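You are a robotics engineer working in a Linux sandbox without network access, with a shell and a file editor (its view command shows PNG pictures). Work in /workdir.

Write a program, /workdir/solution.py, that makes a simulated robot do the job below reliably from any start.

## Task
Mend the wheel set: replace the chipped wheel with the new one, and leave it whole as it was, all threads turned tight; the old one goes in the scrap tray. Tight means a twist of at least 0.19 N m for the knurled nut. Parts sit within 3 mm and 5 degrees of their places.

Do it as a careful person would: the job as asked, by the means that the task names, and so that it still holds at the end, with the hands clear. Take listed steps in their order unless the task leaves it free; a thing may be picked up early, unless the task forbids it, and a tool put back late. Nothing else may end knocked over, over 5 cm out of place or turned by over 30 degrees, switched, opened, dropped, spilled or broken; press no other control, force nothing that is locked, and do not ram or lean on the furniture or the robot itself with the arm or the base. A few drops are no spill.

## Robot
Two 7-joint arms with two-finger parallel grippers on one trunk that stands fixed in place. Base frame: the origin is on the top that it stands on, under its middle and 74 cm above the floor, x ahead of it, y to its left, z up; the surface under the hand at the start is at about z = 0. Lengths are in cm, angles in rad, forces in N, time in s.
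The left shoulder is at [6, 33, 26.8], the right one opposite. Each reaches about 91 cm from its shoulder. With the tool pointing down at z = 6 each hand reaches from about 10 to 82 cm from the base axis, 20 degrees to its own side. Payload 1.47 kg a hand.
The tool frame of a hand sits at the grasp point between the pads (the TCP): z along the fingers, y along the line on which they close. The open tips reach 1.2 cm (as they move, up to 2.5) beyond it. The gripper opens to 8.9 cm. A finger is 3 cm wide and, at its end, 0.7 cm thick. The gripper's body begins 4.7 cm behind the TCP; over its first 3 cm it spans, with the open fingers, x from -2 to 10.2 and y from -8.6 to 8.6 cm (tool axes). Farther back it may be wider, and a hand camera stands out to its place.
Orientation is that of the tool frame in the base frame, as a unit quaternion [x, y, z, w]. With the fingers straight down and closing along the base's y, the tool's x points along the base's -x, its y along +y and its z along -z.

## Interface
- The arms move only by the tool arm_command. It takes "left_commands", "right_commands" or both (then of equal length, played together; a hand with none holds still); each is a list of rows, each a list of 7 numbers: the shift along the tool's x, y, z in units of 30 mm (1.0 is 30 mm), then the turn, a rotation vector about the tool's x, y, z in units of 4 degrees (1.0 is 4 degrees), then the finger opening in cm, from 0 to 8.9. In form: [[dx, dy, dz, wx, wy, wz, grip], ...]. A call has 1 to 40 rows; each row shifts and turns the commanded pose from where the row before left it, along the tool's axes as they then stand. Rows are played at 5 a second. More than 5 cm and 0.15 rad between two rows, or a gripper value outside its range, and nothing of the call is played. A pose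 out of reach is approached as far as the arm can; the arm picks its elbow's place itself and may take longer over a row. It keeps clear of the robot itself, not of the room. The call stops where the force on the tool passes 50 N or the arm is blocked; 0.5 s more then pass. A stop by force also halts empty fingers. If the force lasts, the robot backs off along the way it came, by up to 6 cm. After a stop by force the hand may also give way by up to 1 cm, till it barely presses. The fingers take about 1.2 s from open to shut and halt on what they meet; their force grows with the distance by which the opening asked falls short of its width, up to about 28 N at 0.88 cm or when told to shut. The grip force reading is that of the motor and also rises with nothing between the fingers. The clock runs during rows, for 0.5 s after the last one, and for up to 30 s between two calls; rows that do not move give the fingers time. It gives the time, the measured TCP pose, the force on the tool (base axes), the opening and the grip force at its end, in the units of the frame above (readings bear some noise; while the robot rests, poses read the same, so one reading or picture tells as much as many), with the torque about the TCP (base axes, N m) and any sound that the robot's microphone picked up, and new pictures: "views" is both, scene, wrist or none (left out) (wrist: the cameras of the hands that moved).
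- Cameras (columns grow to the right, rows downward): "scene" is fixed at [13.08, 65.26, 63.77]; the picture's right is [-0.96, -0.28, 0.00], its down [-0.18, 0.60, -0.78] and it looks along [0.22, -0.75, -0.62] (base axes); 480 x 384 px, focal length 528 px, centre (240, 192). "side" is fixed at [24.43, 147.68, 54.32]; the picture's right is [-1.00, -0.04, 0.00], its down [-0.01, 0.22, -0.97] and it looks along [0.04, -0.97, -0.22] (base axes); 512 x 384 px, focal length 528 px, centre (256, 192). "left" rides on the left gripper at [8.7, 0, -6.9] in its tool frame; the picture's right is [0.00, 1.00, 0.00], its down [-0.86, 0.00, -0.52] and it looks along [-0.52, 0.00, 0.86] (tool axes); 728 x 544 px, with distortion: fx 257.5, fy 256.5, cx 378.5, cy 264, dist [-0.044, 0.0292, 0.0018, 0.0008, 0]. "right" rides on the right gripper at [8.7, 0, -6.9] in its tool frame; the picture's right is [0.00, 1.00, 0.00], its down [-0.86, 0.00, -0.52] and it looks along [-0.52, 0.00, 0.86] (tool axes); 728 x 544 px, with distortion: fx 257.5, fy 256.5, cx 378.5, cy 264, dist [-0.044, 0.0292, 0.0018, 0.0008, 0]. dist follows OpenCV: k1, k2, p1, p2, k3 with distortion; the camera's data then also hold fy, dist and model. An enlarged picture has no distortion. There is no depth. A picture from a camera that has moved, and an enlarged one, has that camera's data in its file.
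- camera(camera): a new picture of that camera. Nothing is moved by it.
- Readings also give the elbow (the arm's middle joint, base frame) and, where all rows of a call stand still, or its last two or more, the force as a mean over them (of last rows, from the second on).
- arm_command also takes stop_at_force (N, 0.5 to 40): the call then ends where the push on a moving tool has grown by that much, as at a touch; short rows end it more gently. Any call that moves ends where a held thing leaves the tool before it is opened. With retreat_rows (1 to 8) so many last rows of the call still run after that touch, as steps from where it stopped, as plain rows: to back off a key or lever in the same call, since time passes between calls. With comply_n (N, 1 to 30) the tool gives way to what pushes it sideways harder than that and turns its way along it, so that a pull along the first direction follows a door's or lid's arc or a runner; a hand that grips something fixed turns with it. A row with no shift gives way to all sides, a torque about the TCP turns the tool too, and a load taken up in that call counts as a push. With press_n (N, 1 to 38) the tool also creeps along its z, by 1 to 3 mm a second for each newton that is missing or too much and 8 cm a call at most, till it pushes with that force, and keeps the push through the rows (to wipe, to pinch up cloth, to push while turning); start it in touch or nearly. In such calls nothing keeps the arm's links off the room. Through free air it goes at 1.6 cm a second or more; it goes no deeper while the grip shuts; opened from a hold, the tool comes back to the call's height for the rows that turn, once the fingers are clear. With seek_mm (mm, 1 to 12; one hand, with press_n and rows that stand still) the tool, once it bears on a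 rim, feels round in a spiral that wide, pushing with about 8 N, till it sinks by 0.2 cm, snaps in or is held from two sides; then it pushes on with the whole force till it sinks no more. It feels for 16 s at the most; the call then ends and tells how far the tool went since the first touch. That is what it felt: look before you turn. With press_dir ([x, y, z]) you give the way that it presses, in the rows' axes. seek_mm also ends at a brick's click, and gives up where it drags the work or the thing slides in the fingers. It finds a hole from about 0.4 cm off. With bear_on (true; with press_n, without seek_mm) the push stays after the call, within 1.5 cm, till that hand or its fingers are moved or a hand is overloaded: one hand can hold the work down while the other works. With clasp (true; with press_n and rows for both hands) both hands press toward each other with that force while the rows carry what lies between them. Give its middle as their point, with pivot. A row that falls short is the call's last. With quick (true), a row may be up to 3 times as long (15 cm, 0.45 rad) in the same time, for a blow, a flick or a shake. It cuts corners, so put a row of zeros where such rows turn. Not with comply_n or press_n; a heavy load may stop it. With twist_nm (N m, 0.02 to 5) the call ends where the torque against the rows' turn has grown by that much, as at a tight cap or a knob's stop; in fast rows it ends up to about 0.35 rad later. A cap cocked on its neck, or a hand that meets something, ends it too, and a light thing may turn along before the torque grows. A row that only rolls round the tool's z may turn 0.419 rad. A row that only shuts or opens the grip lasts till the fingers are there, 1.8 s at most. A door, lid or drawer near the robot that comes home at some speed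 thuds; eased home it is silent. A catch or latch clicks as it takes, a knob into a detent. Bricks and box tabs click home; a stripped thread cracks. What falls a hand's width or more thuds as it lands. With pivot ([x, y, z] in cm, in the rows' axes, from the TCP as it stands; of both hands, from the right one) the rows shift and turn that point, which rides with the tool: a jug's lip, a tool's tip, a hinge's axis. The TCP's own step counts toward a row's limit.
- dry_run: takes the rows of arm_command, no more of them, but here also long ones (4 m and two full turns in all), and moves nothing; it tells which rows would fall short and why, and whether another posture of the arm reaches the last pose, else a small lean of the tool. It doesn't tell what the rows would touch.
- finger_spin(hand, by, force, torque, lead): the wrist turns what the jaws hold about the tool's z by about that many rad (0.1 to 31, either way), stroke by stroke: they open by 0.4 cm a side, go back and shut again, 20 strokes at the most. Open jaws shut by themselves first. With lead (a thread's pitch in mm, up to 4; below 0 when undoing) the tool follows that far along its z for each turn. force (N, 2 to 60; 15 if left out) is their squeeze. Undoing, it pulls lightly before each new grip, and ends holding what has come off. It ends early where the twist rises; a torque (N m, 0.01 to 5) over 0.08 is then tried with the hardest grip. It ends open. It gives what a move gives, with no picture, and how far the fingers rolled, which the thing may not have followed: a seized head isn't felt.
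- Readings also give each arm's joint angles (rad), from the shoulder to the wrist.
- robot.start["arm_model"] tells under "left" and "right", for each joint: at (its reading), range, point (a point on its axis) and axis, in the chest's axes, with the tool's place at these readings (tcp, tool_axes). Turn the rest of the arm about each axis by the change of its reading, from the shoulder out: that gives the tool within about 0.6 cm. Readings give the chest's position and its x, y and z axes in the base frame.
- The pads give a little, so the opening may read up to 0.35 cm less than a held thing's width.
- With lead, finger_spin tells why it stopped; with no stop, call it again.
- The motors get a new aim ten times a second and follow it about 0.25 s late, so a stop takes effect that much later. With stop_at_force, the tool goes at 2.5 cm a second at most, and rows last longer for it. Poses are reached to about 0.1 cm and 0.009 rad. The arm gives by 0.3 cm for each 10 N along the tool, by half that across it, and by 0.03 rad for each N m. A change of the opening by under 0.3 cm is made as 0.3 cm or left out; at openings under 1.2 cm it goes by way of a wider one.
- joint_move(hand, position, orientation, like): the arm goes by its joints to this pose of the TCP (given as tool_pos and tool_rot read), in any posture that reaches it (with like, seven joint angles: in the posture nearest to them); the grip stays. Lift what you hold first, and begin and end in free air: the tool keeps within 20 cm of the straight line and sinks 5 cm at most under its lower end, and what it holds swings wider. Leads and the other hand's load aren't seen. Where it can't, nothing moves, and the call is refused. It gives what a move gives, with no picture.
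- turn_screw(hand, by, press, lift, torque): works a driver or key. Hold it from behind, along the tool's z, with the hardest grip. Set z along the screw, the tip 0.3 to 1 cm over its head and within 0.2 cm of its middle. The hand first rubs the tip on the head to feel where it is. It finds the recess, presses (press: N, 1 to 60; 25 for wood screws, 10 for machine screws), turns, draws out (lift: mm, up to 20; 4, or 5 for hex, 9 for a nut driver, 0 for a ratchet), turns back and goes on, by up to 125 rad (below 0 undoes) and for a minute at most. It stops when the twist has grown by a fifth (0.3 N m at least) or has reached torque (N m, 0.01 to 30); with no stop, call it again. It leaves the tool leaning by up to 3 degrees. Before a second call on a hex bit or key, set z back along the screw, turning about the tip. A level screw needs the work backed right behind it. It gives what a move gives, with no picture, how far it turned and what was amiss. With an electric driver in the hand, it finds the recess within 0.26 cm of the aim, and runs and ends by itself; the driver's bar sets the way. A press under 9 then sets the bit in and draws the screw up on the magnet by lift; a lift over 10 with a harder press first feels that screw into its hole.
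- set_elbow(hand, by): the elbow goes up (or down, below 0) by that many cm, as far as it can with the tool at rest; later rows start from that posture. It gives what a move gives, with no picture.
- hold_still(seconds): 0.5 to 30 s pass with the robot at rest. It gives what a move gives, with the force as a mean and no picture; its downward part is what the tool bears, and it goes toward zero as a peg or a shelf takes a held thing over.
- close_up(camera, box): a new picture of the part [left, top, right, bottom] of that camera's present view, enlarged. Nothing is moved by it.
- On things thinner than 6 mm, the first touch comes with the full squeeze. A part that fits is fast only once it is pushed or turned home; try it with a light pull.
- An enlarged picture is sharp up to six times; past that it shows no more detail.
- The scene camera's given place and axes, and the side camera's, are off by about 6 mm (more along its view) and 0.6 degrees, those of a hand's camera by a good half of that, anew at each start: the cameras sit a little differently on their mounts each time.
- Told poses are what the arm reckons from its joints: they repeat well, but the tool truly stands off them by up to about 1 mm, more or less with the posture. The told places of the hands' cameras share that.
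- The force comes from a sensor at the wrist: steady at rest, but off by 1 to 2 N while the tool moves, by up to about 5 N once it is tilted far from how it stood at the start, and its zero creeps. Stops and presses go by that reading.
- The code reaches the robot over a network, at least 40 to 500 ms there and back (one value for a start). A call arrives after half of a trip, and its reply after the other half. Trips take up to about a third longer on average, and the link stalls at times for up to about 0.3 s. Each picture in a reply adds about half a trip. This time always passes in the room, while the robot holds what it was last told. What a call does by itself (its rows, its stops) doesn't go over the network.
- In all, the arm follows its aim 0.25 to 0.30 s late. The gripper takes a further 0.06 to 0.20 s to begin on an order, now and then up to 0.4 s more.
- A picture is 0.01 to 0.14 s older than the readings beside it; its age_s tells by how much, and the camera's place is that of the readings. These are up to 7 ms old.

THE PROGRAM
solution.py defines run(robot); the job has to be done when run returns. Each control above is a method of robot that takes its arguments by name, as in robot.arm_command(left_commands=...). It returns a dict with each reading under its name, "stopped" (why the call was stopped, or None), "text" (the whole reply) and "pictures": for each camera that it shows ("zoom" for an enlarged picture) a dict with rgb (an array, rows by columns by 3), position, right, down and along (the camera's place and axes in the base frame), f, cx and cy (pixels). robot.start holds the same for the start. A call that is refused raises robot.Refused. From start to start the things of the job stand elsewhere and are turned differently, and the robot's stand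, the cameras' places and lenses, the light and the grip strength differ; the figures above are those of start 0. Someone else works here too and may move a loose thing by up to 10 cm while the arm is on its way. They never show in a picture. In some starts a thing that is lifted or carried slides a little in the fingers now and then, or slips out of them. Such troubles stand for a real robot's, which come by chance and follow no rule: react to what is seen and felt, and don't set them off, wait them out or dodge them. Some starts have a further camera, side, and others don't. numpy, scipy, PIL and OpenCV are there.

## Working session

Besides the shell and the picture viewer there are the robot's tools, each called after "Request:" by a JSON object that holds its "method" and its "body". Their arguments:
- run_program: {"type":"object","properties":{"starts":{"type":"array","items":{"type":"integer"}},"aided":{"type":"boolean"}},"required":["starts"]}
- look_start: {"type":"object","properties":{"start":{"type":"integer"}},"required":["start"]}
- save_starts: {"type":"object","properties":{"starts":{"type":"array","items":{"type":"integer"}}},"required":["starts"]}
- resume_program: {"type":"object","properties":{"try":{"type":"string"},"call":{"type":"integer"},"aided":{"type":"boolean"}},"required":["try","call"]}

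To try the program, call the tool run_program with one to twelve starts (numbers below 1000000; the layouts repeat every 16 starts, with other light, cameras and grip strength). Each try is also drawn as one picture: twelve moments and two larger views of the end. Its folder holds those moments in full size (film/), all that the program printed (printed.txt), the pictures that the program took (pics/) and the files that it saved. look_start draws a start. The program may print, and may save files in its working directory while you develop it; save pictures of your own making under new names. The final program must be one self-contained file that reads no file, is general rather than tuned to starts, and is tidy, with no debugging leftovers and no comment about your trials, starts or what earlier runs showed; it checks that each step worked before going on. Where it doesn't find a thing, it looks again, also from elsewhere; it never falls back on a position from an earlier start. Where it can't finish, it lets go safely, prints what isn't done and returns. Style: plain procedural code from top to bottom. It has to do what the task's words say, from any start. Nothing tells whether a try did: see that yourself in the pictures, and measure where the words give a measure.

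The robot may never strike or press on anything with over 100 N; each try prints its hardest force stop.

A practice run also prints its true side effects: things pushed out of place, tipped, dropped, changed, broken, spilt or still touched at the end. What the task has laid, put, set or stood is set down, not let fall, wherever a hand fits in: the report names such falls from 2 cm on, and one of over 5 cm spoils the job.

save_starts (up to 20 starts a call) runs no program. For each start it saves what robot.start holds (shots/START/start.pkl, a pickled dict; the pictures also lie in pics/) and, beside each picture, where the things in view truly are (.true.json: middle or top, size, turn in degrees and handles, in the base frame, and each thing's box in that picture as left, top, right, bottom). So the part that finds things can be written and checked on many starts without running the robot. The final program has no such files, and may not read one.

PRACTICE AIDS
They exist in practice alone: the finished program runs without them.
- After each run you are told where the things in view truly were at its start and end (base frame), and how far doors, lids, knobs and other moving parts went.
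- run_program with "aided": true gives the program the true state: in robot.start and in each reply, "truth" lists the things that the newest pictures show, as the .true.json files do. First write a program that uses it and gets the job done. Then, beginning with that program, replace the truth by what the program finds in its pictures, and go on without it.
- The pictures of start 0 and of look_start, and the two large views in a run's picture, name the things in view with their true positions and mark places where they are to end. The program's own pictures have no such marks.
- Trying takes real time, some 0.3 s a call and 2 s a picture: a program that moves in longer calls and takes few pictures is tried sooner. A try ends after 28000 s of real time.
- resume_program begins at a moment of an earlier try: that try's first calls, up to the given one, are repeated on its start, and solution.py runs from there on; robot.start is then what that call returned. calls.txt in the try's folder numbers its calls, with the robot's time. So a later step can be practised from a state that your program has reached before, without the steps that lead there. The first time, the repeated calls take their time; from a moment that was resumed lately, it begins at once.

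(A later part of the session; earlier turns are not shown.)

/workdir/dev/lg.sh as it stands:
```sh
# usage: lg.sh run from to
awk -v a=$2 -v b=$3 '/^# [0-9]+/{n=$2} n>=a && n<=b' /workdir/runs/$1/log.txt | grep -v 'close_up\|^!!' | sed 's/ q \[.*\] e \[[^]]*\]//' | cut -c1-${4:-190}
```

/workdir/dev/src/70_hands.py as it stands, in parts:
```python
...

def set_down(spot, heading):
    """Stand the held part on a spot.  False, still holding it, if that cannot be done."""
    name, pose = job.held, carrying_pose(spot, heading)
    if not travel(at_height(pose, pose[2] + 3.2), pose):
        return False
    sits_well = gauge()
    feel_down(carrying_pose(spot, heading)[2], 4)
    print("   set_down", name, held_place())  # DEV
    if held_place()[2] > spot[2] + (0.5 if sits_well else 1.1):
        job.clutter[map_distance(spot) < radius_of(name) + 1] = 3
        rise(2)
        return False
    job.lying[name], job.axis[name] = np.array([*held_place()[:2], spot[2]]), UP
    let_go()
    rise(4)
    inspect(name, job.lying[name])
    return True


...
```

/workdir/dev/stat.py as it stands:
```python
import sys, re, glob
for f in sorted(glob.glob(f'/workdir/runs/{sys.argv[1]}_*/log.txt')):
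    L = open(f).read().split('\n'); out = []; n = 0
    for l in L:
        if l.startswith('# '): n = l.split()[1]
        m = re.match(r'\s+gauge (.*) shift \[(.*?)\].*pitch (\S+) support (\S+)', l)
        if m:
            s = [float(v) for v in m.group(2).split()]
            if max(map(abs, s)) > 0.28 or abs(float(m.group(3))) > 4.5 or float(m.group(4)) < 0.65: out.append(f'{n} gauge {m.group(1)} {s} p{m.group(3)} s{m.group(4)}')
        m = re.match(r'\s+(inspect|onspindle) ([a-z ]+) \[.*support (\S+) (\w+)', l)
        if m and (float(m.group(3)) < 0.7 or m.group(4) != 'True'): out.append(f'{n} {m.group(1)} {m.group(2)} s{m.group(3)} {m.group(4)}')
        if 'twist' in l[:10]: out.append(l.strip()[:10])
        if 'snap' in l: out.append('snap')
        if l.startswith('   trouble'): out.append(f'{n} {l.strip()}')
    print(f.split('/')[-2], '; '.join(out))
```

Request:
{"method": "run_program", "body": {"starts": [59,67,71,72,75,77,78,83]}}

```text
start 59: the program ran to its end; ended at 700 s after 431 calls; force stops 0; side effects: none; picture: runs/020_start59/film.png
truly, at the start (base frame, cm): new wheel middle [22.1, -24.6, 0.8], turned 177.0 degrees; short spacer middle [21.0, -10.0, 5.0], turned -90.0 degrees; white wheel middle [21.0, -10.0, 6.4], turned -90.0 degrees; long spacer middle [21.0, -10.0, 8.2], turned -90.0 degrees; green wheel middle [21.0, -10.0, 10.0], turned -90.0 degrees; clamping flange middle [21.0, -10.0, 11.6], turned -90.0 degrees; knurled nut middle [21.0, -10.0, 13.3], turned -90.0 degrees; thread cap middle [21.0, -10.0, 15.2], turned -90.0 degrees; chipped wheel middle [21.0, -10.0, 3.6], turned -90.0 degrees; scrap tray top [22.0, 10.0, 0.4], turned -90.0 degrees; leaflet middle [44.2, 3.4, 13.3], turned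 -89.0 degrees; scrap tray middle [22.0, 10.0, 1.4], turned -90.0 degrees
truly, at the end (base frame, cm): new wheel middle [21.0, -10.0, 3.6], turned -159.0 degrees; short spacer middle [21.0, -10.0, 5.0], turned -92.0 degrees; white wheel middle [21.0, -10.0, 6.4], turned -93.0 degrees; long spacer middle [21.0, -10.0, 8.2], turned -91.0 degrees; green wheel middle [21.0, -10.0, 10.0], turned -95.0 degrees; clamping flange middle [21.0, -10.0, 11.6], turned -90.0 degrees; knurled nut middle [21.0, -10.0, 13.3], turned 128.0 degrees; thread cap middle [21.0, -10.0, 15.2], turned -91.0 degrees; chipped wheel middle [22.2, 10.0, 1.2], turned 5.0 degrees; scrap tray top [22.0, 10.0, 0.4], turned -90.0 degrees; leaflet middle [44.2, 3.4, 13.3], turned -89.0 degrees; scrap tray middle [22.0, 10.0, 1.4], turned -90.0 degrees
!! 111 lift_off<take_off green wheel stopped in row 8 : the held thing left the tool; the commanded pose is now the measured one
!! 369 screw_down_nut<put_on nut stopped in row 15 : the torque grew by the amount asked; the commanded pose is now the measured one

start 67: the program ran to its end; ended at 776 s after 452 calls; force stops 0; side effects: none; picture: runs/020_start67/film.png
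truly, at the start (base frame, cm): new wheel middle [12.9, -23.2, 0.8], turned -68.0 degrees; short spacer middle [21.0, -10.0, 5.0], turned -90.0 degrees; white wheel middle [21.0, -10.0, 6.4], turned -90.0 degrees; long spacer middle [21.0, -10.0, 8.2], turned -90.0 degrees; green wheel middle [21.0, -10.0, 10.0], turned -90.0 degrees; clamping flange middle [21.0, -10.0, 11.6], turned -90.0 degrees; knurled nut middle [21.0, -10.0, 13.3], turned -90.0 degrees; thread cap middle [21.0, -10.0, 15.2], turned -90.0 degrees; chipped wheel middle [21.0, -10.0, 3.6], turned -90.0 degrees; scrap tray top [22.0, 10.0, 0.4], turned -90.0 degrees; leaflet middle [48.2, -7.5, 13.3], turned -79.0 degrees; scrap tray middle [22.0, 10.0, 1.4], turned -90.0 degrees; dressing stick carton middle [53.0, -57.0, 3.0], turned -83.0 degrees
truly, at the end (base frame, cm): new wheel middle [21.0, -10.0, 3.6], turned -16.0 degrees; short spacer middle [21.0, -10.0, 5.0], turned -91.0 degrees; white wheel middle [21.0, -10.0, 6.4], turned -111.0 degrees; long spacer middle [21.0, -10.0, 8.2], turned -91.0 degrees; green wheel middle [21.0, -10.0, 10.0], turned -90.0 degrees; clamping flange middle [21.0, -10.0, 11.6], turned -121.0 degrees; knurled nut middle [21.0, -10.0, 13.3], turned 131.0 degrees; thread cap middle [21.0, -10.0, 15.2], turned -90.0 degrees; chipped wheel middle [22.0, 10.2, 1.2], turned -134.0 degrees; scrap tray top [22.0, 10.0, 0.4], turned -90.0 degrees; leaflet middle [48.2, -7.5, 13.3], turned -79.0 degrees; scrap tray middle [22.0, 10.0, 1.4], turned -90.0 degrees
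!! 413 screw_down_nut<put_on nut stopped in row 15 : the torque grew by the amount asked; the commanded pose is now the measured one

start 71: the program ran to its end; ended at 656 s after 376 calls; force stops 0; side effects: none; picture: runs/020_start71/film.png
truly, at the start (base frame, cm): new wheel middle [8.9, -14.0, 0.8], turned 57.0 degrees; short spacer middle [21.0, -10.0, 5.0], turned -90.0 degrees; white wheel middle [21.0, -10.0, 6.4], turned -90.0 degrees; long spacer middle [21.0, -10.0, 8.2], turned -90.0 degrees; green wheel middle [21.0, -10.0, 10.0], turned -90.0 degrees; clamping flange middle [21.0, -10.0, 11.6], turned -90.0 degrees; knurled nut middle [21.0, -10.0, 13.3], turned -90.0 degrees; thread cap middle [21.0, -10.0, 15.2], turned -90.0 degrees; chipped wheel middle [21.0, -10.0, 3.6], turned -90.0 degrees; scrap tray top [22.0, 10.0, 0.4], turned -90.0 degrees; leaflet middle [45.2, 1.5, 13.3], turned -90.0 degrees; scrap tray middle [22.0, 10.0, 1.4], turned -90.0 degrees
truly, at the end (base frame, cm): new wheel middle [21.0, -10.0, 3.6], turned 153.0 degrees; short spacer middle [21.0, -10.0, 5.0], turned -90.0 degrees; white wheel middle [21.0, -10.0, 6.4], turned -90.0 degrees; long spacer middle [21.0, -10.0, 8.2], turned -90.0 degrees; green wheel middle [21.0, -10.0, 10.0], turned -91.0 degrees; clamping flange middle [21.0, -10.0, 11.6], turned -69.0 degrees; knurled nut middle [21.0, -10.0, 13.3], turned 70.0 degrees; thread cap middle [21.0, -10.0, 15.2], turned -90.0 degrees; chipped wheel middle [22.1, 10.1, 1.2], turned -135.0 degrees; scrap tray top [22.0, 10.0, 0.4], turned -90.0 degrees; leaflet middle [46.1, 1.5, 13.3], turned -86.0 degrees; scrap tray middle [22.0, 10.0, 1.4], turned -90.0 degrees
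!! 338 screw_down_nut<put_on nut stopped in row 15 : the torque grew by the amount asked; the commanded pose is now the measured one

start 72: the program ran to its end; ended at 750 s after 382 calls; force stops 0; side effects: none; picture: runs/020_start72/film.png
truly, at the start (base frame, cm): new wheel middle [24.8, -9.9, 0.8], turned 106.0 degrees; short spacer middle [16.0, -15.0, 5.0], turned -90.0 degrees; white wheel middle [16.0, -15.0, 6.4], turned -90.0 degrees; long spacer middle [16.0, -15.0, 8.2], turned -90.0 degrees; green wheel middle [16.0, -15.0, 10.0], turned -90.0 degrees; clamping flange middle [16.0, -15.0, 11.6], turned -90.0 degrees; knurled nut middle [16.0, -15.0, 13.3], turned -90.0 degrees; thread cap middle [16.0, -15.0, 15.2], turned -90.0 degrees; chipped wheel middle [16.0, -15.0, 3.6], turned -90.0 degrees; scrap tray top [17.0, 5.0, 0.4], turned -90.0 degrees; leaflet middle [45.2, -9.3, 13.3], turned -101.0 degrees; scrap tray middle [17.0, 5.0, 1.4], turned -90.0 degrees
truly, at the end (base frame, cm): new wheel middle [16.0, -15.0, 3.6], turned 95.0 degrees; short spacer middle [16.0, -15.0, 5.0], turned -89.0 degrees; white wheel middle [16.0, -15.0, 6.4], turned -89.0 degrees; long spacer middle [16.0, -15.0, 8.2], turned -90.0 degrees; green wheel middle [16.0, -15.0, 10.0], turned -90.0 degrees; clamping flange middle [16.0, -15.0, 11.6], turned -90.0 degrees; knurled nut middle [16.0, -15.0, 13.3], turned 128.0 degrees; thread cap middle [16.0, -15.0, 15.2], turned -90.0 degrees; chipped wheel middle [16.4, 5.1, 1.2], turned -121.0 degrees; scrap tray top [17.0, 5.0, 0.4], turned -90.0 degrees; scrap tray middle [17.0, 5.0, 1.4], turned -90.0 degrees; leaflet middle [45.2, -9.3, 13.3], turned -101.0 degrees
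!! 328 screw_down_nut<put_on nut stopped in row 15 : the torque grew by the amount asked; the commanded pose is now the measured one

start 75: the program crashed; ended at 413 s after 267 calls; force stops 0; side effects: none; picture: runs/020_start75/film.png
truly, at the start (base frame, cm): new wheel middle [22.1, -24.6, 0.8], turned 177.0 degrees; short spacer middle [21.0, -10.0, 5.0], turned -90.0 degrees; white wheel middle [21.0, -10.0, 6.4], turned -90.0 degrees; long spacer middle [21.0, -10.0, 8.2], turned -90.0 degrees; green wheel middle [21.0, -10.0, 10.0], turned -90.0 degrees; clamping flange middle [21.0, -10.0, 11.6], turned -90.0 degrees; knurled nut middle [21.0, -10.0, 13.3], turned -90.0 degrees; thread cap middle [21.0, -10.0, 15.2], turned -90.0 degrees; chipped wheel middle [21.0, -10.0, 3.6], turned -90.0 degrees; scrap tray top [22.0, 10.0, 0.4], turned -90.0 degrees; leaflet middle [44.2, 3.4, 13.3], turned -89.0 degrees; dressing stick carton middle [53.0, -57.0, 3.0], turned -83.0 degrees; scrap tray middle [22.0, 10.0, 1.4], turned -90.0 degrees
truly, at the end (base frame, cm): new wheel middle [21.0, -10.0, 3.6], turned -159.0 degrees; short spacer middle [21.0, -10.0, 5.0], turned -90.0 degrees; white wheel middle [32.6, -50.0, 0.8], turned -90.0 degrees; long spacer middle [37.6, -37.1, 1.0], turned -85.0 degrees; green wheel middle [27.1, -41.5, 0.8], turned -94.0 degrees; clamping flange middle [30.1, -34.0, 0.8], turned -89.0 degrees; knurled nut middle [10.5, -13.1, 0.8], turned 109.0 degrees; thread cap middle [28.6, -17.6, 0.9], turned -55.0 degrees; chipped wheel middle [22.0, 10.2, 1.2], turned -134.0 degrees; scrap tray top [22.0, 10.0, 0.4], turned -90.0 degrees; dressing stick carton middle [53.0, -57.0, 3.0], turned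 -83.0 degrees
  result = super().mean(axis=axis, dtype=dtype, **kwargs)[()]
  ret = um.true_divide(
Traceback (most recent call last):
  File "solution.py", line 1557, in run
    _run(_Log(robot))
    ~~~~^^^^^^^^^^^^^
  File "solution.py", line 1507, in run
    persist(*steps[0])
    ~~~~~~~^^^^^^^^^^^
  File "solution.py", line 1483, in persist
    return step(name)
  File "solution.py", line 1463, in put_on
    fetch(name, PARTS[name].lean)
    ~~~~~^^^^^^^^^^^^^^^^^^^^^^^^
  File "solution.py", line 1166, in fetch
    pick_up(name, lean)
    ~~~~~~~^^^^^^^^^^^^
  File "solution.py", line 1118, in pick_up
    search(name)
    ~~~~~~^^^^^^
  File "solution.py", line 847, in search
    for place in likely_places(name):
                 ~~~~~~~~~~~~~^^^^^^
  File "solution.py", line 838, in likely_places
    changed = spot_changes(name, pairs, 5)
  File "solution.py", line 769, in spot_changes
    change = np.ma.mean(np.ma.array(changes), axis=0).filled(0).astype(np.float32)
             ^^^^^^^^^^^^^^^^^^^^^^^^^^^^^^^^^^^^^^^^^^^^^^^
AttributeError: 'numpy.float64' object has no attribute 'filled'. Did you mean: 'fill'?

start 77: the program ran to its end; ended at 783 s after 454 calls; force stops 0; side effects: none; picture: runs/020_start77/film.png
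truly, at the start (base frame, cm): new wheel middle [32.2, -24.4, 0.8], turned 104.0 degrees; short spacer middle [21.0, -15.0, 5.0], turned -90.0 degrees; white wheel middle [21.0, -15.0, 6.4], turned -90.0 degrees; long spacer middle [21.0, -15.0, 8.2], turned -90.0 degrees; green wheel middle [21.0, -15.0, 10.0], turned -90.0 degrees; clamping flange middle [21.0, -15.0, 11.6], turned -90.0 degrees; knurled nut middle [21.0, -15.0, 13.3], turned -90.0 degrees; thread cap middle [21.0, -15.0, 15.2], turned -90.0 degrees; chipped wheel middle [21.0, -15.0, 3.6], turned -90.0 degrees; scrap tray top [22.0, 5.0, 0.4], turned -90.0 degrees; scrap tray middle [22.0, 5.0, 1.4], turned -90.0 degrees; leaflet middle [59.0, -9.4, 13.3], turned -100.0 degrees
truly, at the end (base frame, cm): new wheel middle [21.0, -15.0, 3.6], turned 93.0 degrees; short spacer middle [21.0, -15.0, 5.0], turned -90.0 degrees; white wheel middle [21.0, -15.0, 6.4], turned -90.0 degrees; long spacer middle [21.0, -15.0, 8.2], turned 150.0 degrees; green wheel middle [21.0, -15.0, 10.0], turned -90.0 degrees; clamping flange middle [21.0, -15.0, 11.6], turned -110.0 degrees; knurled nut middle [21.0, -15.0, 13.3], turned 117.0 degrees; thread cap middle [21.0, -15.0, 15.2], turned -60.0 degrees; chipped wheel middle [22.2, 5.2, 1.2], turned -137.0 degrees; scrap tray top [22.0, 5.0, 0.4], turned -90.0 degrees; scrap tray middle [22.0, 5.0, 1.4], turned -90.0 degrees; leaflet middle [59.0, -9.4, 13.3], turned -100.0 degrees
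!! 402 screw_down_nut<put_on nut stopped in row 15 : the torque grew by the amount asked; the commanded pose is now the measured one

start 78: the program ran to its end; ended at 670 s after 379 calls; force stops 0; side effects: none; picture: runs/020_start78/film.png
truly, at the start (base frame, cm): new wheel middle [26.9, -35.3, 0.8], turned 84.0 degrees; white wheel middle [21.0, -15.0, 6.4], turned -90.0 degrees; long spacer middle [21.0, -15.0, 8.2], turned -90.0 degrees; green wheel middle [21.0, -15.0, 10.0], turned -90.0 degrees; clamping flange middle [21.0, -15.0, 11.6], turned -90.0 degrees; knurled nut middle [21.0, -15.0, 13.3], turned -90.0 degrees; thread cap middle [21.0, -15.0, 15.2], turned -90.0 degrees; chipped wheel middle [21.0, -15.0, 3.6], turned -90.0 degrees; scrap tray top [22.0, 5.0, 0.4], turned -90.0 degrees; leaflet middle [53.9, -19.1, 13.3], turned -107.0 degrees; scrap tray middle [22.0, 5.0, 1.4], turned -90.0 degrees
truly, at the end (base frame, cm): new wheel middle [21.0, -15.0, 3.6], turned 104.0 degrees; white wheel middle [21.0, -15.0, 6.4], turned -90.0 degrees; long spacer middle [21.0, -15.0, 8.2], turned -90.0 degrees; green wheel middle [21.0, -15.0, 10.0], turned -110.0 degrees; clamping flange middle [21.0, -15.0, 11.6], turned -91.0 degrees; knurled nut middle [21.0, -15.0, 13.3], turned 65.0 degrees; thread cap middle [21.0, -15.0, 15.2], turned -90.0 degrees; chipped wheel middle [22.0, 5.0, 1.2], turned -144.0 degrees; scrap tray top [22.0, 5.0, 0.4], turned -90.0 degrees; scrap tray middle [22.0, 5.0, 1.4], turned -90.0 degrees; leaflet middle [53.9, -19.1, 13.3], turned -107.0 degrees
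!! 337 screw_down_nut<put_on nut stopped in row 15 : the torque grew by the amount asked; the commanded pose is now the measured one

start 83: the program ran to its end; ended at 800 s after 400 calls; force stops 0; side effects: none; picture: runs/020_start83/film.png
truly, at the start (base frame, cm): new wheel middle [12.9, -23.2, 0.8], turned -68.0 degrees; short spacer middle [21.0, -10.0, 5.0], turned -90.0 degrees; white wheel middle [21.0, -10.0, 6.4], turned -90.0 degrees; long spacer middle [21.0, -10.0, 8.2], turned -90.0 degrees; green wheel middle [21.0, -10.0, 10.0], turned -90.0 degrees; clamping flange middle [21.0, -10.0, 11.6], turned -90.0 degrees; knurled nut middle [21.0, -10.0, 13.3], turned -90.0 degrees; thread cap middle [21.0, -10.0, 15.2], turned -90.0 degrees; chipped wheel middle [21.0, -10.0, 3.6], turned -90.0 degrees; scrap tray top [22.0, 10.0, 0.4], turned -90.0 degrees; leaflet middle [48.2, -7.5, 13.3], turned -79.0 degrees; scrap tray middle [22.0, 10.0, 1.4], turned -90.0 degrees
truly, at the end (base frame, cm): new wheel middle [21.0, -10.0, 3.6], turned -16.0 degrees; short spacer middle [21.0, -10.0, 5.0], turned -91.0 degrees; white wheel middle [21.0, -10.0, 6.4], turned -142.0 degrees; long spacer middle [21.0, -10.0, 8.2], turned -105.0 degrees; green wheel middle [21.0, -10.0, 10.0], turned -90.0 degrees; clamping flange middle [21.0, -10.0, 11.6], turned -110.0 degrees; knurled nut middle [21.0, -10.0, 13.3], turned 99.0 degrees; thread cap middle [21.0, -10.0, 15.2], turned -90.0 degrees; chipped wheel middle [22.1, 9.7, 1.2], turned -135.0 degrees; scrap tray top [22.0, 10.0, 0.4], turned -90.0 degrees; scrap tray middle [22.0, 10.0, 1.4], turned -90.0 degrees; leaflet middle [50.2, -7.2, 13.3], turned -77.0 degrees
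!! 357 screw_down_nut<put_on nut stopped in row 15 : the torque grew by the amount asked; the commanded pose is now the measured one
```

```bash
cd /workdir; python3 dev/stat.py 020; sh dev/lg.sh 020_start75 250 270 230
```

```text
020_start59 111 trouble the green wheel slipped out of the hand; 266 onspindle white wheel s0.69 True; twist 0.32; snap
020_start67 126 gauge long spacer [-0.31, 0.07, 0.32] p0.1 s0.63; 129 gauge long spacer [0.36, -0.01, -0.47] p1.3 s0.96; 252 gauge long spacer [-0.29, 0.07, 0.31] p0.0 s0.60; 280 inspect flange s0.00 True; 333 inspect flange s0.17 True; 336 inspect flange s0.27 True; 339 inspect flange s0.44 True; 339 trouble the flange was not found; 344 onspindle flange s0.19 True; 345 onspindle flange s0.25 True; 347 onspindle flange s0.20 True; 348 onspindle flange s0.35 True; twist 0.33; snap
020_start71 275 inspect flange s0.05 True; twist 0.32; snap
020_start72 162 onspindle chipped wheel s0.69 True; 193 onspindle new wheel s0.65 True; twist 0.32; snap
020_start75 50 onspindle nut s0.69 True; 142 onspindle white wheel s0.67 True; 204 onspindle new wheel s0.61 True; 226 inspect white wheel s0.16 True
020_start77 184 inspect new wheel s0.11 True; 237 inspect new wheel s0.34 True; 237 trouble the new wheel was not found; 241 onspindle new wheel s0.18 False; 242 onspindle new wheel s0.19 False; 244 onspindle new wheel s0.17 False; 245 onspindle new wheel s0.17 False; twist 0.33; snap
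020_start78 twist 0.35; snap
020_start83 200 onspindle new wheel s0.64 True; 222 inspect white wheel s0.21 True; twist 0.32; snap
# 250 dry NO in_reach<travel<look_closer left hand would fall short: row 4, 5, 6, 7, 8, 9, 10, 11, 12, 13, 14, 15, 16, 17, 18, 19, 20, 21, 22 (row 4: the arm is stretched;
# 251 dry NO in_reach<travel<look_closer left hand would fall short: row 4, 5, 6, 7, 8, 9, 10, 11, 12, 13, 14, 15, 16, 17, 18, 19, 20, 21, 22, 23, 24, 25, 26, 27, 28, 29 (
# 252 dry NO in_reach<travel<look_closer left hand would fall short: row 7, 8, 9, 10, 11, 12, 13 (row 7: the arm is stretched; short by 0.8 cm and 0.105 rad; no clear post
# 253 dry NO in_reach<travel<look_closer left hand would fall short: row 6, 7, 8, 9, 10, 11, 12, 13, 14, 15, 16, 17, 18, 19, 20 (row 6: the arm is stretched; short by 0.2 
# 254 dry NO in_reach<travel<look_closer left hand would fall short: row 6, 7, 8, 9, 10, 11 (row 6: the arm is stretched; short by 1.1 cm and 0.105 rad; no clear posture r
# 255 dry NO in_reach<travel<look_closer left hand would fall short: row 6, 7, 8, 9, 10, 12, 14, 16, 18, 20, 22, 24 (row 6: the arm is stretched; short by 0.2 cm and 0.052
# 256 dry NO in_reach<travel<look_closer left hand would fall short: row 6, 7, 8, 9, 10, 11, 12, 13 (row 6: the arm is stretched; short by 0.9 cm and 0.105 rad; no clear p
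# 257 dry NO in_reach<travel<look_closer left hand would fall short: row 6, 7, 8, 9, 10, 13, 15, 17, 19, 21, 23, 25, 27 (row 6: the arm is stretched; short by 0.2 cm and 0
# 258 dry NO in_reach<travel<look_closer left hand would fall short: row 6, 7, 8, 9, 10, 11, 12, 13, 14, 15, 16 (row 6: the arm is stretched; short by 0.6 cm and 0.105 rad
# 259 dry NO in_reach<travel<look_closer left hand would fall short: row 6, 7, 8, 9, 10, 14, 16, 18, 20, 22, 24, 26, 29, 32 (row 6: the arm is stretched; short by 0.2 cm a
# 260 dry NO in_reach<travel<look_closer left hand would fall short: row 6, 7, 8, 9, 10, 11, 12, 13, 14, 15, 16, 17, 18, 19, 20 (row 6: the arm is stretched; short by 0.5 
# 261 dry NO in_reach<travel<look_closer left hand would fall short: row 6, 7, 8, 9, 10, 15, 17, 19, 21, 23, 25, 27, 29, 31, 34 (row 6: the arm is stretched; short by 0.2 
# 262 dry NO in_reach<travel<look_closer left hand would fall short: row 6, 7, 8, 9, 10, 11, 12, 13, 14, 15, 16, 17, 18, 19, 20, 21, 22, 23, 24 (row 6: the arm is stretche
# 263 dry NO in_reach<travel<look_closer left hand would fall short: row 5, 6, 7, 8, 9, 10, 11, 12, 13, 14, 15, 16, 17, 18, 19, 20, 21, 22, 23, 24, 25, 26, 27, 28, 29, 30 
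# 264 dry NO in_reach<overview<likely_places left hand would fall short: row 8 (row 8: the arm is stretched; short by 2.9 cm and 0.0 rad; another posture of the arm reaches th
# 265 dry NO in_reach<overview<likely_places left hand would fall short: row 8 (row 8: the arm is stretched; short by 2.9 cm and 0.0 rad; another posture of the arm reaches th
# 266 dry NO in_reach<overview<likely_places left hand would fall short: row 8 (row 8: the arm is stretched; short by 2.9 cm and 0.0 rad; another posture of the arm reaches th
# 267 dry NO in_reach<overview<likely_places left hand would fall short: row 8 (row 8: the arm is stretched; short by 2.9 cm and 0.0 rad; another posture of the arm reaches th
   ranked []
```

View /workdir/runs/020_start75/film.png

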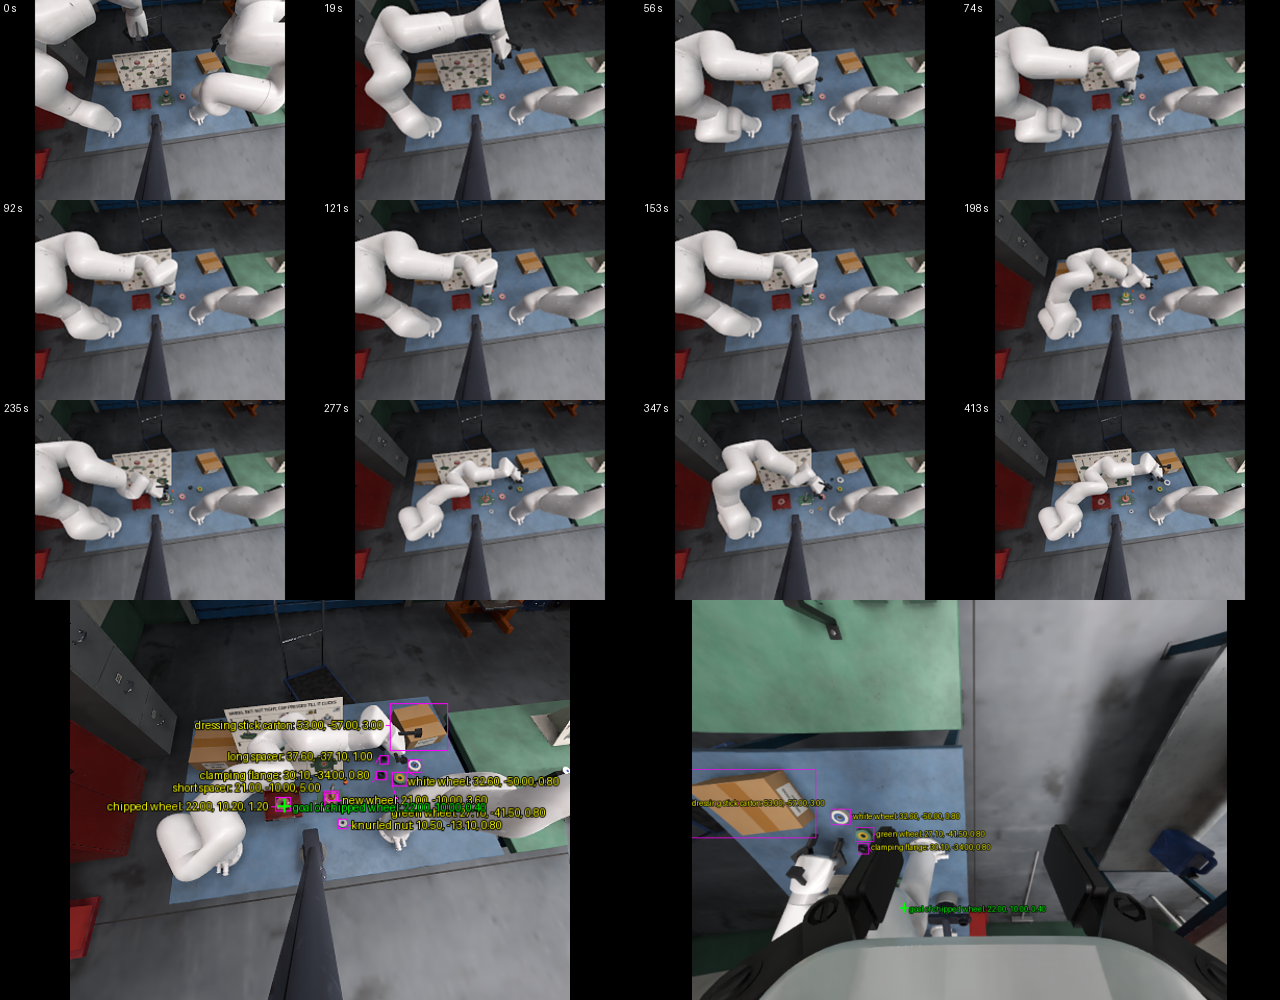

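```bash
cd /workdir; grep -h "set_down\|^spindle" runs/020_start75/log.txt | grep -v '^#' | cut -c1-200; sh dev/lg.sh 020_start75 220 230 200; echo; for r in 59 67 71 72 77 78 83; do echo $r; grep -h "   set_down" runs/020_start$r/log.txt | sed 's/   set_down//' | tr '\n' ';' | tr -s ' '; echo; done
```

```text
spindle [20.99 -9.99  0.  ] tray [22.   10.25  0.  ] {'new wheel': array([ 22. , -24.7,   0. ])} [0.05 0.07 0.53] 1.0004683828043472
   set_down cap [ 28.46 -17.5    0.12]
   set_down nut [ 10.48 -13.05   0.24]
   set_down flange [ 29.98 -34.06   0.06]
   set_down green wheel [ 26.95 -41.59   0.11]
   set_down long spacer [ 37.53 -37.06   0.14]
   set_down white wheel [ 35.99 -44.48   0.27]
   set_down short spacer [ 11.9  -20.51   0.07]
   set_down chipped wheel [22.07 10.23  0.44]
# 220 set_fingers<let_go<put_on t400 [21.15, -9.3, 7.33] az-106/45 F [-1.0, -0.3, -0.3] Tz 0.1 o 4.84 0.0  
# 222 follow<travel<spindle_heading t402 [21.15, -9.24, 20.3] az-106/45 F [-1.2, -0.3, -0.8] Tz 0.11 o 4.84 0.0  
   onspindle short spacer [ 20.98 -10.06   4.25] off [-0.02 -0.07 -0.15] support 0.92 True
== put_on white wheel
# 225 follow<travel<pick_up t406 [36.08, -44.06, 6.61] az-104/45 F [-1.0, -0.2, -0.4] Tz 0.1 o 7.24 0.0  
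   inspect white wheel [ 37.3  -45.67   2.01] axis [-0.04 -1.    0.02] ev -9.5 support 0.16 True
# 227 camera full_view<likely_places<search
   ranked [(0.78, [32.4, -50.2, 0.0])]
# 228 dry NO in_reach<travel<look_closer left hand would fall short: row 4, 5, 6, 7, 8, 9, 10 (row 4: the arm is stretched; short by 0.8 cm and 0.105 rad; no clear posture
# 229 dry NO in_reach<travel<look_closer left hand would fall short: row 4, 5, 6, 7, 8, 9, 10, 11, 12, 13, 14, 15, 16, 17 (row 4: the arm is stretched; short by 0.1 cm and
# 230 dry NO in_reach<travel<look_closer left hand would fall short: row 3, 4, 5, 6, 7, 8 (row 3: the arm is stretched; short by 0.9 cm and 0.087 rad; no clear posture rea

59
 cap [ 28.55 -17.5 0.02]; nut [ 10.52 -12.93 0.1 ]; flange [ 31.51 -30.99 0.08]; green wheel [ 28.5 -38.61 0.07]; long spacer [ 10.54 -20.54 0.1 ]; white wheel [ 37.58 -38.49 0.22]; short spacer [ 25.56 -46.07 0.11]; chipped wheel [22.24 9.91 0.48];
67
 cap [30.06 -5.5 0.03]; nut [ 30.09 -14.51 0.12]; flange [ 26.96 -21.98 0.1 ]; green wheel [ 30.03 -29.56 -0.01]; long spacer [ 28.52 -36.96 0.14]; white wheel [34.53 20.06 0.13]; short spacer [ 5.99 -16.04 0.27]; chipped wheel [22. 10.2 0.41];
71
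 cap [ 28.48 -17.48 -0.06]; nut [ 27.04 -23.56 0.03]; flange [ 29.98 -30.99 0.08]; green wheel [ 19.54 -24.99 -0. ]; long spacer [ 28.56 -38.53 0.15]; white wheel [ 36.03 -41.51 0.09]; short spacer [ 26.96 -44.49 -0.01]; chipped wheel [22.06 10.05 0.41];
72
 cap [ 26.54 -19.58 -0.02]; nut [ 26.43 -25.54 -0. ]; flange [29.44 -0.05 0.06]; green wheel [29.36 11.94 0.01]; long spacer [ 24.9 -34.57 0.05]; white wheel [ 26.44 -43.6 0.06]; short spacer [ 20.41 -28.58 0.02]; chipped wheel [16.54 5.04 0.42];
77
 cap [ 30.07 -10.51 -0.08]; nut [ 36.04 -15.08 -0.04]; flange [34.52 -5.99 0.04]; green wheel [34.49 3. -0.07]; long spacer [ 42.05 -12.05 0.21]; white wheel [ 30.08 -36.02 -0.02]; short spacer [42.06 -4.54 0.21]; chipped wheel [22.24 5.17 0.32];
78
 cap [ 29.99 -10.52 -0.03]; nut [ 31.57 -18.04 0.07]; flange [ 36.11 -12.02 0.04]; green wheel [34.51 -3.07 -0. ]; long spacer [ 32.96 -25.61 0. ]; white wheel [34.53 6.02 0.07]; short spacer [42.08 -0.06 0.25]; chipped wheel [22.07 4.98 0.37];
83
 cap [30.03 -8.45 -0.07]; nut [ 30.06 -15.99 -0.04]; flange [ 25.54 -21.91 0.04]; green wheel [ 30.04 -29.43 -0.1 ]; long spacer [ 28.53 -37.02 0.06]; white wheel [34.49 20.07 0.01]; short spacer [ 6.02 -15.96 0.1 ]; chipped wheel [22.04 9.73 0.37];
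```

```bash
cd /workdir; sh dev/lg.sh 020_start67 278 362 170 | grep -v "dry NO"; echo; sh dev/lg.sh 020_start67 278 362 170 | grep -c "dry NO"; sh dev/lg.sh 020_start67 278 362 400 | grep "dry NO" | head -3
```

```text
# 279 follow<travel<pick_up t516 [27.54, -21.61, 7.47] az-144/45 F [3.1, -0.4, -2.6] Tz -0.26 o 5.73 0.1  
   inspect flange [ 27.78 -23.55   1.2 ] axis [ 0.72  0.69 -0.03] ev -15.5 support 0.00 True
# 281 camera full_view<likely_places<search
   ranked []
# 283 follow<overview<likely_places t524 [27.99, 8.03, 33.02] az-160/30 F [2.7, -0.5, -1.1] Tz -0.12 o 8.9 0.0  
# 284 camera overview<likely_places<search
# 286 follow<overview<likely_places t530 [25.99, -3.99, 32.99] az-20/15 F [-1.0, 0.2, 0.0] Tz -0.02 o 8.9 0.1  
# 287 set_elbow t532 [26.06, -4.01, 32.92] az-20/15 F [-1.0, 0.2, -0.1] Tz -0.02 o 8.9 0.1  ['left hand out of reach, approached as far as the arm can: row 1']
# 288 camera overview<likely_places<search
# 290 follow<overview<likely_places t536 [21.02, -12.01, 33.0] az-90/30 F [-0.2, -0.6, -1.9] Tz -0.04 o 8.9 0.0  
# 291 camera overview<likely_places<search
# 293 follow<overview<likely_places t538 [29.99, -21.98, 32.97] az-130/30 F [1.5, -0.7, -2.0] Tz -0.15 o 8.9 0.1  
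# 294 camera overview<likely_places<search
   ranked [(0.62, [30.2, -29.6, 0.0])]
   ranked [(0.16, [30.2, -29.0, 0.0]), (0.06, [13.0, -23.5, 0.0]), (0.03, [31.5, -11.8, 0.0]), (0.03, [25.8, 11.8, 0.0]), (0.02, [31.8, -4.0, 0.0])]
# 332 follow<travel<look_closer t562 [31.43, -11.77, 7.46] az-60/0 F [0.0, 0.4, -0.2] Tz -0.01 o 8.9 0.1  
   inspect flange [ 31.68 -13.04   1.16] axis [ 0.9   0.43 -0.09] ev -11.8 support 0.17 True
# 335 follow<travel<look_closer t568 [25.74, 11.71, 7.49] az-47/0 F [0.1, 0.3, -0.2] Tz -0.01 o 8.9 0.1  
   inspect flange [24.98  9.8   1.18] axis [ 0.74 -0.36 -0.56] ev -6.8 support 0.27 True
# 338 follow<travel<look_closer t573 [31.7, -4.11, 7.48] az-55/0 F [-0.2, 0.3, -0.3] Tz -0.01 o 8.9 0.1  
   inspect flange [30.48 -5.82  0.6 ] axis [ 0. -0. -1.] ev -8.8 support 0.44 True
   trouble the flange was not found
# 340 hold_still t579 [31.65, -4.07, 7.47] az-55/0 F [0.0, 0.3, -0.3] Tz -0.01 o 8.9 0.2  
# 342 follow<travel<spindle_heading t583 [21.19, -9.13, 20.88] az-106/45 F [1.3, -0.8, -2.8] Tz -0.22 o 5.7 0.1  
# 343 set_elbow t584 [21.21, -9.17, 20.9] az-105/45 F [1.1, -0.7, -2.7] Tz -0.21 o 5.7 0.1  ['left hand out of reach, approached as far as the arm can: row 1']
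   onspindle flange [21.04 -9.96 10.47] off [ 0.01  0.01 -0.33] support 0.19 True
   onspindle flange [21.05 -9.98 15.44] off [ 0.02 -0.02  4.64] support 0.25 True
# 346 rise<look_on_spindle<recover t586 [21.22, -9.17, 22.42] az-105/45 F [1.1, -0.9, -2.8] Tz -0.2 o 5.7 0.0  
   onspindle flange [21.06 -9.96 10.45] off [ 0.03  0.01 -0.35] support 0.20 True
   onspindle flange [ 21.   -10.05  14.54] off [-0.03 -0.08  3.74] support 0.35 True
# 349 recover t588 [21.23, -9.16, 22.41] az-105/45 F [0.9, -0.7, -3.1] Tz -0.18 o 5.7 0.1  
# 350 camera full_view<likely_places<search
   ranked [(0.67, [30.1, -29.6, 0.0])]
# 352 follow<travel<look_closer t593 [30.1, -29.55, 7.57] az-69/0 F [-0.7, -0.2, -0.1] Tz -0.02 o 8.9 0.1  
   inspect flange [ 30.03 -29.45   0.  ] axis [ 0. -0.  1.] ev 14.2 support 0.75 True
# 355 follow<travel<pick_up t600 [30.17, -28.6, 7.45] az-104/45 F [0.9, -0.8, -2.8] Tz -0.18 o 5.7 0.1  
# 356 set_elbow t601 [30.19, -28.63, 7.48] az-104/45 F [0.8, -0.7, -3.0] Tz -0.17 o 5.7 0.2  ['left hand out of reach, approached as far as the arm can: row 1']
   inspect flange [ 30.04 -29.45  -0.  ] axis [-0.  0.  1.] ev 31.5 support 1.00 True
# 358 pick_up<fetch<put_on t602 [30.19, -28.74, 6.06] az-104/45 F [0.7, -0.9, -2.7] Tz -0.16 o 5.7 0.0  
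# 359 pick_up<fetch<put_on t605 [30.24, -28.68, 3.56] az-104/45 F [0.9, -1.0, -2.9] Tz -0.17 o 5.7 0.0  
# 360 set_fingers<take_hold<pick_up t606 [30.24, -28.67, 3.55] az-104/45 F [0.8, -1.2, -2.8] Tz -0.17 o 2.82 28.0  
# 361 rise<pick_up<fetch t608 [30.22, -28.63, 5.95] az-104/45 F [0.9, -1.0, -3.8] Tz -0.18 o 2.82 28.5  

36
# 295 dry NO in_reach<travel<look_closer left hand would fall short: row 12 (row 12: the arm is stretched; short by 0.7 cm and 0.087 rad; another posture of the arm reache
# 296 dry NO in_reach<travel<look_closer left hand would fall short: row 18, 19, 20 (row 18: the arm is stretched; short by 0.5 cm and 0.087 rad; another posture of the ar
# 297 dry NO in_reach<travel<look_closer left hand would fall short: row 8 (row 8: the arm is stretched; short by 1.0 cm and 0.087 rad; another posture of the arm reaches 
```

```bash
cd /workdir; sh dev/lg.sh 020_start83 220 262 150 | grep -v "dry NO"; echo; sh dev/lg.sh 020_start71 273 292 150 | grep -v "dry NO"; ls runs/020_start83 runs/020_start83/film
```

```text
# 221 follow<travel<pick_up t465 [34.27, 20.49, 6.57] az-59/45 F [-0.6, 0.1, -0.1] Tz 0.03 o 7.28 0.0  
   inspect white wheel [33.76 21.62  2.01] axis [-0.93 -0.35 -0.04] ev -6.2 support 0.21 True
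# 223 camera full_view<likely_places<search
   ranked []
# 225 follow<overview<likely_places t474 [28.05, 7.88, 33.01] az-160/30 F [-0.3, 0.4, -0.3] Tz 0.01 o 8.88 0.0  
# 226 camera overview<likely_places<search
# 228 follow<overview<likely_places t480 [26.03, -4.03, 32.95] az-20/15 F [-0.5, 0.2, -0.2] Tz -0.01 o 8.88 0.0  
# 229 set_elbow t482 [26.01, -4.02, 32.96] az-20/15 F [-0.3, 0.0, -0.3] Tz 0.0 o 8.88 0.1  ['left hand out of reach, approached as far as the arm can:
# 230 camera overview<likely_places<search
# 232 follow<overview<likely_places t486 [21.03, -12.05, 32.96] az-90/30 F [-0.3, 0.4, -0.6] Tz 0.0 o 8.88 0.1  
# 233 camera overview<likely_places<search
# 235 follow<overview<likely_places t489 [30.03, -22.04, 33.1] az-130/30 F [-0.6, 0.4, -0.1] Tz 0.03 o 8.88 0.1  
# 236 camera overview<likely_places<search
   ranked [(0.73, [36.0, 28.6, 0.0])]
   ranked [(0.13, [35.8, 28.2, 0.0]), (0.06, [13.2, -23.2, 0.0]), (0.02, [25.0, -6.2, 0.0]), (0.02, [31.0, -34.2, 0.0]), (0.02, [27.5, -33.5, 0.0])]
# 238 follow<travel<look_closer t506 [35.92, 28.64, 7.41] az-8/0 F [-0.3, 0.0, 0.0] Tz 0.0 o 8.88 0.0  
   inspect white wheel [35.61 28.47 -0.  ] axis [-0. -0.  1.] ev 17.8 support 0.78 True
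# 241 follow<travel<pick_up t512 [35.19, 28.81, 6.63] az-44/45 F [-0.5, 0.1, -0.1] Tz 0.01 o 7.28 0.1  
# 242 set_elbow t513 [35.2, 28.85, 6.63] az-44/45 F [-0.4, 0.0, -0.1] Tz 0.02 o 7.28 0.1  ['left hand out of reach, approached as far as the arm can: 
   inspect white wheel [35.58 28.4   0.  ] axis [ 0. -0.  1.] ev 27.0 support 0.91 True
# 244 pick_up<fetch<put_on t515 [35.15, 28.79, 5.13] az-44/45 F [-0.3, 0.2, 0.0] Tz 0.0 o 7.28 0.1  
# 245 pick_up<fetch<put_on t518 [35.17, 28.76, 2.66] az-44/45 F [-0.8, 0.1, 0.0] Tz 0.05 o 7.24 0.0  
# 246 set_fingers<take_hold<pick_up t520 [35.15, 28.75, 2.69] az-44/45 F [-0.8, 0.1, 0.0] Tz 0.06 o 5.6 26.7  
# 247 rise<pick_up<fetch t521 [35.15, 28.8, 5.25] az-44/45 F [-0.5, 0.0, -1.0] Tz 0.01 o 5.6 27.1  
# 249 follow<travel<spindle_heading t527 [21.14, -9.29, 19.32] az-105/45 F [-0.4, 0.3, -0.9] Tz 0.01 o 5.6 27.1  
   gauge white wheel shift [0.05 0.03 0.05] world [-0.05 -0.06  0.  ] pitch 3.2 support 0.95
# 251 slide_on<put_on t529 [21.22, -9.23, 19.09] az-106/45 F [-0.5, 0.4, -1.2] Tz 0.02 o 5.6 27.0  
# 252 feel_down<work_down<slide_on t536 [21.16, -9.35, 8.25] az-106/45 F [-2.7, -1.7, 0.2] Tz 0.03 o 5.6 27.0 TOUCH 33  
   work_down white wheel over rest -0.04 [-2.2 -2.1  1.4]
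# 253 set_fingers<let_go<put_on t538 [21.15, -9.36, 8.25] az-106/45 F [-0.4, 0.3, -0.2] Tz 0.03 o 7.28 0.0  
# 255 follow<travel<spindle_heading t541 [21.15, -9.35, 20.07] az-106/45 F [-0.6, 0.2, 0.0] Tz 0.05 o 7.28 0.0  
   onspindle white wheel [21.   -9.93  5.62] off [-0.03 -0.02  0.02] support 0.82 True
== put_on long spacer

# 273 follow<travel<pick_up t487 [30.16, -30.22, 7.55] az-105/45 F [0.1, 0.7, 0.8] Tz 0.04 o 5.74 0.0  
# 274 set_elbow t488 [30.1, -30.11, 7.51] az-105/45 F [0.3, 0.1, 0.8] Tz -0.02 o 5.74 0.1  ['left hand out of reach, approached as far as the arm can:
   inspect flange [ 29.57 -30.06   1.21] axis [-0.91 -0.41 -0.04] ev -16.0 support 0.05 True
# 276 camera full_view<likely_places<search
   ranked [(0.66, [26.2, -35.6, 0.0])]
# 278 follow<travel<look_closer t495 [26.24, -35.65, 7.4] az-73/0 F [0.4, 0.1, 0.6] Tz 0.0 o 8.89 0.0  
   inspect flange [ 26.16 -35.59   0.  ] axis [ 0. -0.  1.] ev 17.5 support 0.82 True
# 281 follow<travel<pick_up t499 [26.63, -34.99, 7.46] az-128/45 F [0.1, 0.3, 0.6] Tz 0.04 o 5.66 0.1  
   inspect flange [ 26.18 -35.56  -0.  ] axis [-0.  0.  1.] ev 28.5 support 1.00 True
# 283 pick_up<fetch<put_on t500 [26.73, -34.96, 6.12] az-129/45 F [0.1, 0.2, 0.6] Tz 0.02 o 5.66 0.0  
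# 284 pick_up<fetch<put_on t502 [26.6, -35.02, 3.61] az-128/45 F [-0.1, 0.1, 0.6] Tz 0.04 o 5.66 0.1  
# 285 set_fingers<take_hold<pick_up t504 [26.64, -34.93, 3.56] az-129/45 F [-0.4, 0.7, 0.5] Tz 0.06 o 2.77 27.9  
# 286 rise<pick_up<fetch t505 [26.66, -34.91, 6.07] az-128/45 F [0.4, 0.2, 0.1] Tz 0.0 o 2.77 27.5  
# 288 follow<travel<spindle_heading t509 [21.2, -9.15, 20.1] az-106/45 F [0.2, 0.3, -0.5] Tz 0.01 o 2.77 28.1  
   gauge flange shift [ 0.24  0.03 -0.17] world [-0.04 -0.04  0.29] pitch 0.2 support 0.93
# 290 slide_on<put_on t510 [21.19, -9.18, 19.54] az-106/45 F [-0.1, 0.4, -0.2] Tz 0.04 o 2.77 28.4  
# 291 feel_down<work_down<slide_on t514 [21.21, -9.26, 14.34] az-106/45 F [-0.4, 0.6, 0.9] Tz 0.05 o 2.77 27.7 TOUCH 20  
   work_down flange over rest 0.27 [-0.3  0.2  1.1]
# 292 set_fingers<let_go<put_on t516 [21.19, -9.23, 14.33] az-106/45 F [-0.1, 0.2, 0.7] Tz 0.03 o 5.66 0.1  
runs/020_start83:
calls.txt
film
film.png
log.txt
pics
printed.txt
solution.py
state.pkl

runs/020_start83/film:
00_0s.png
01_29s.png
02_70s.png
03_97s.png
04_124s.png
05_190s.png
06_240s.png
07_342s.png
08_423s.png
09_536s.png
10_743s.png
11_800s.png
```

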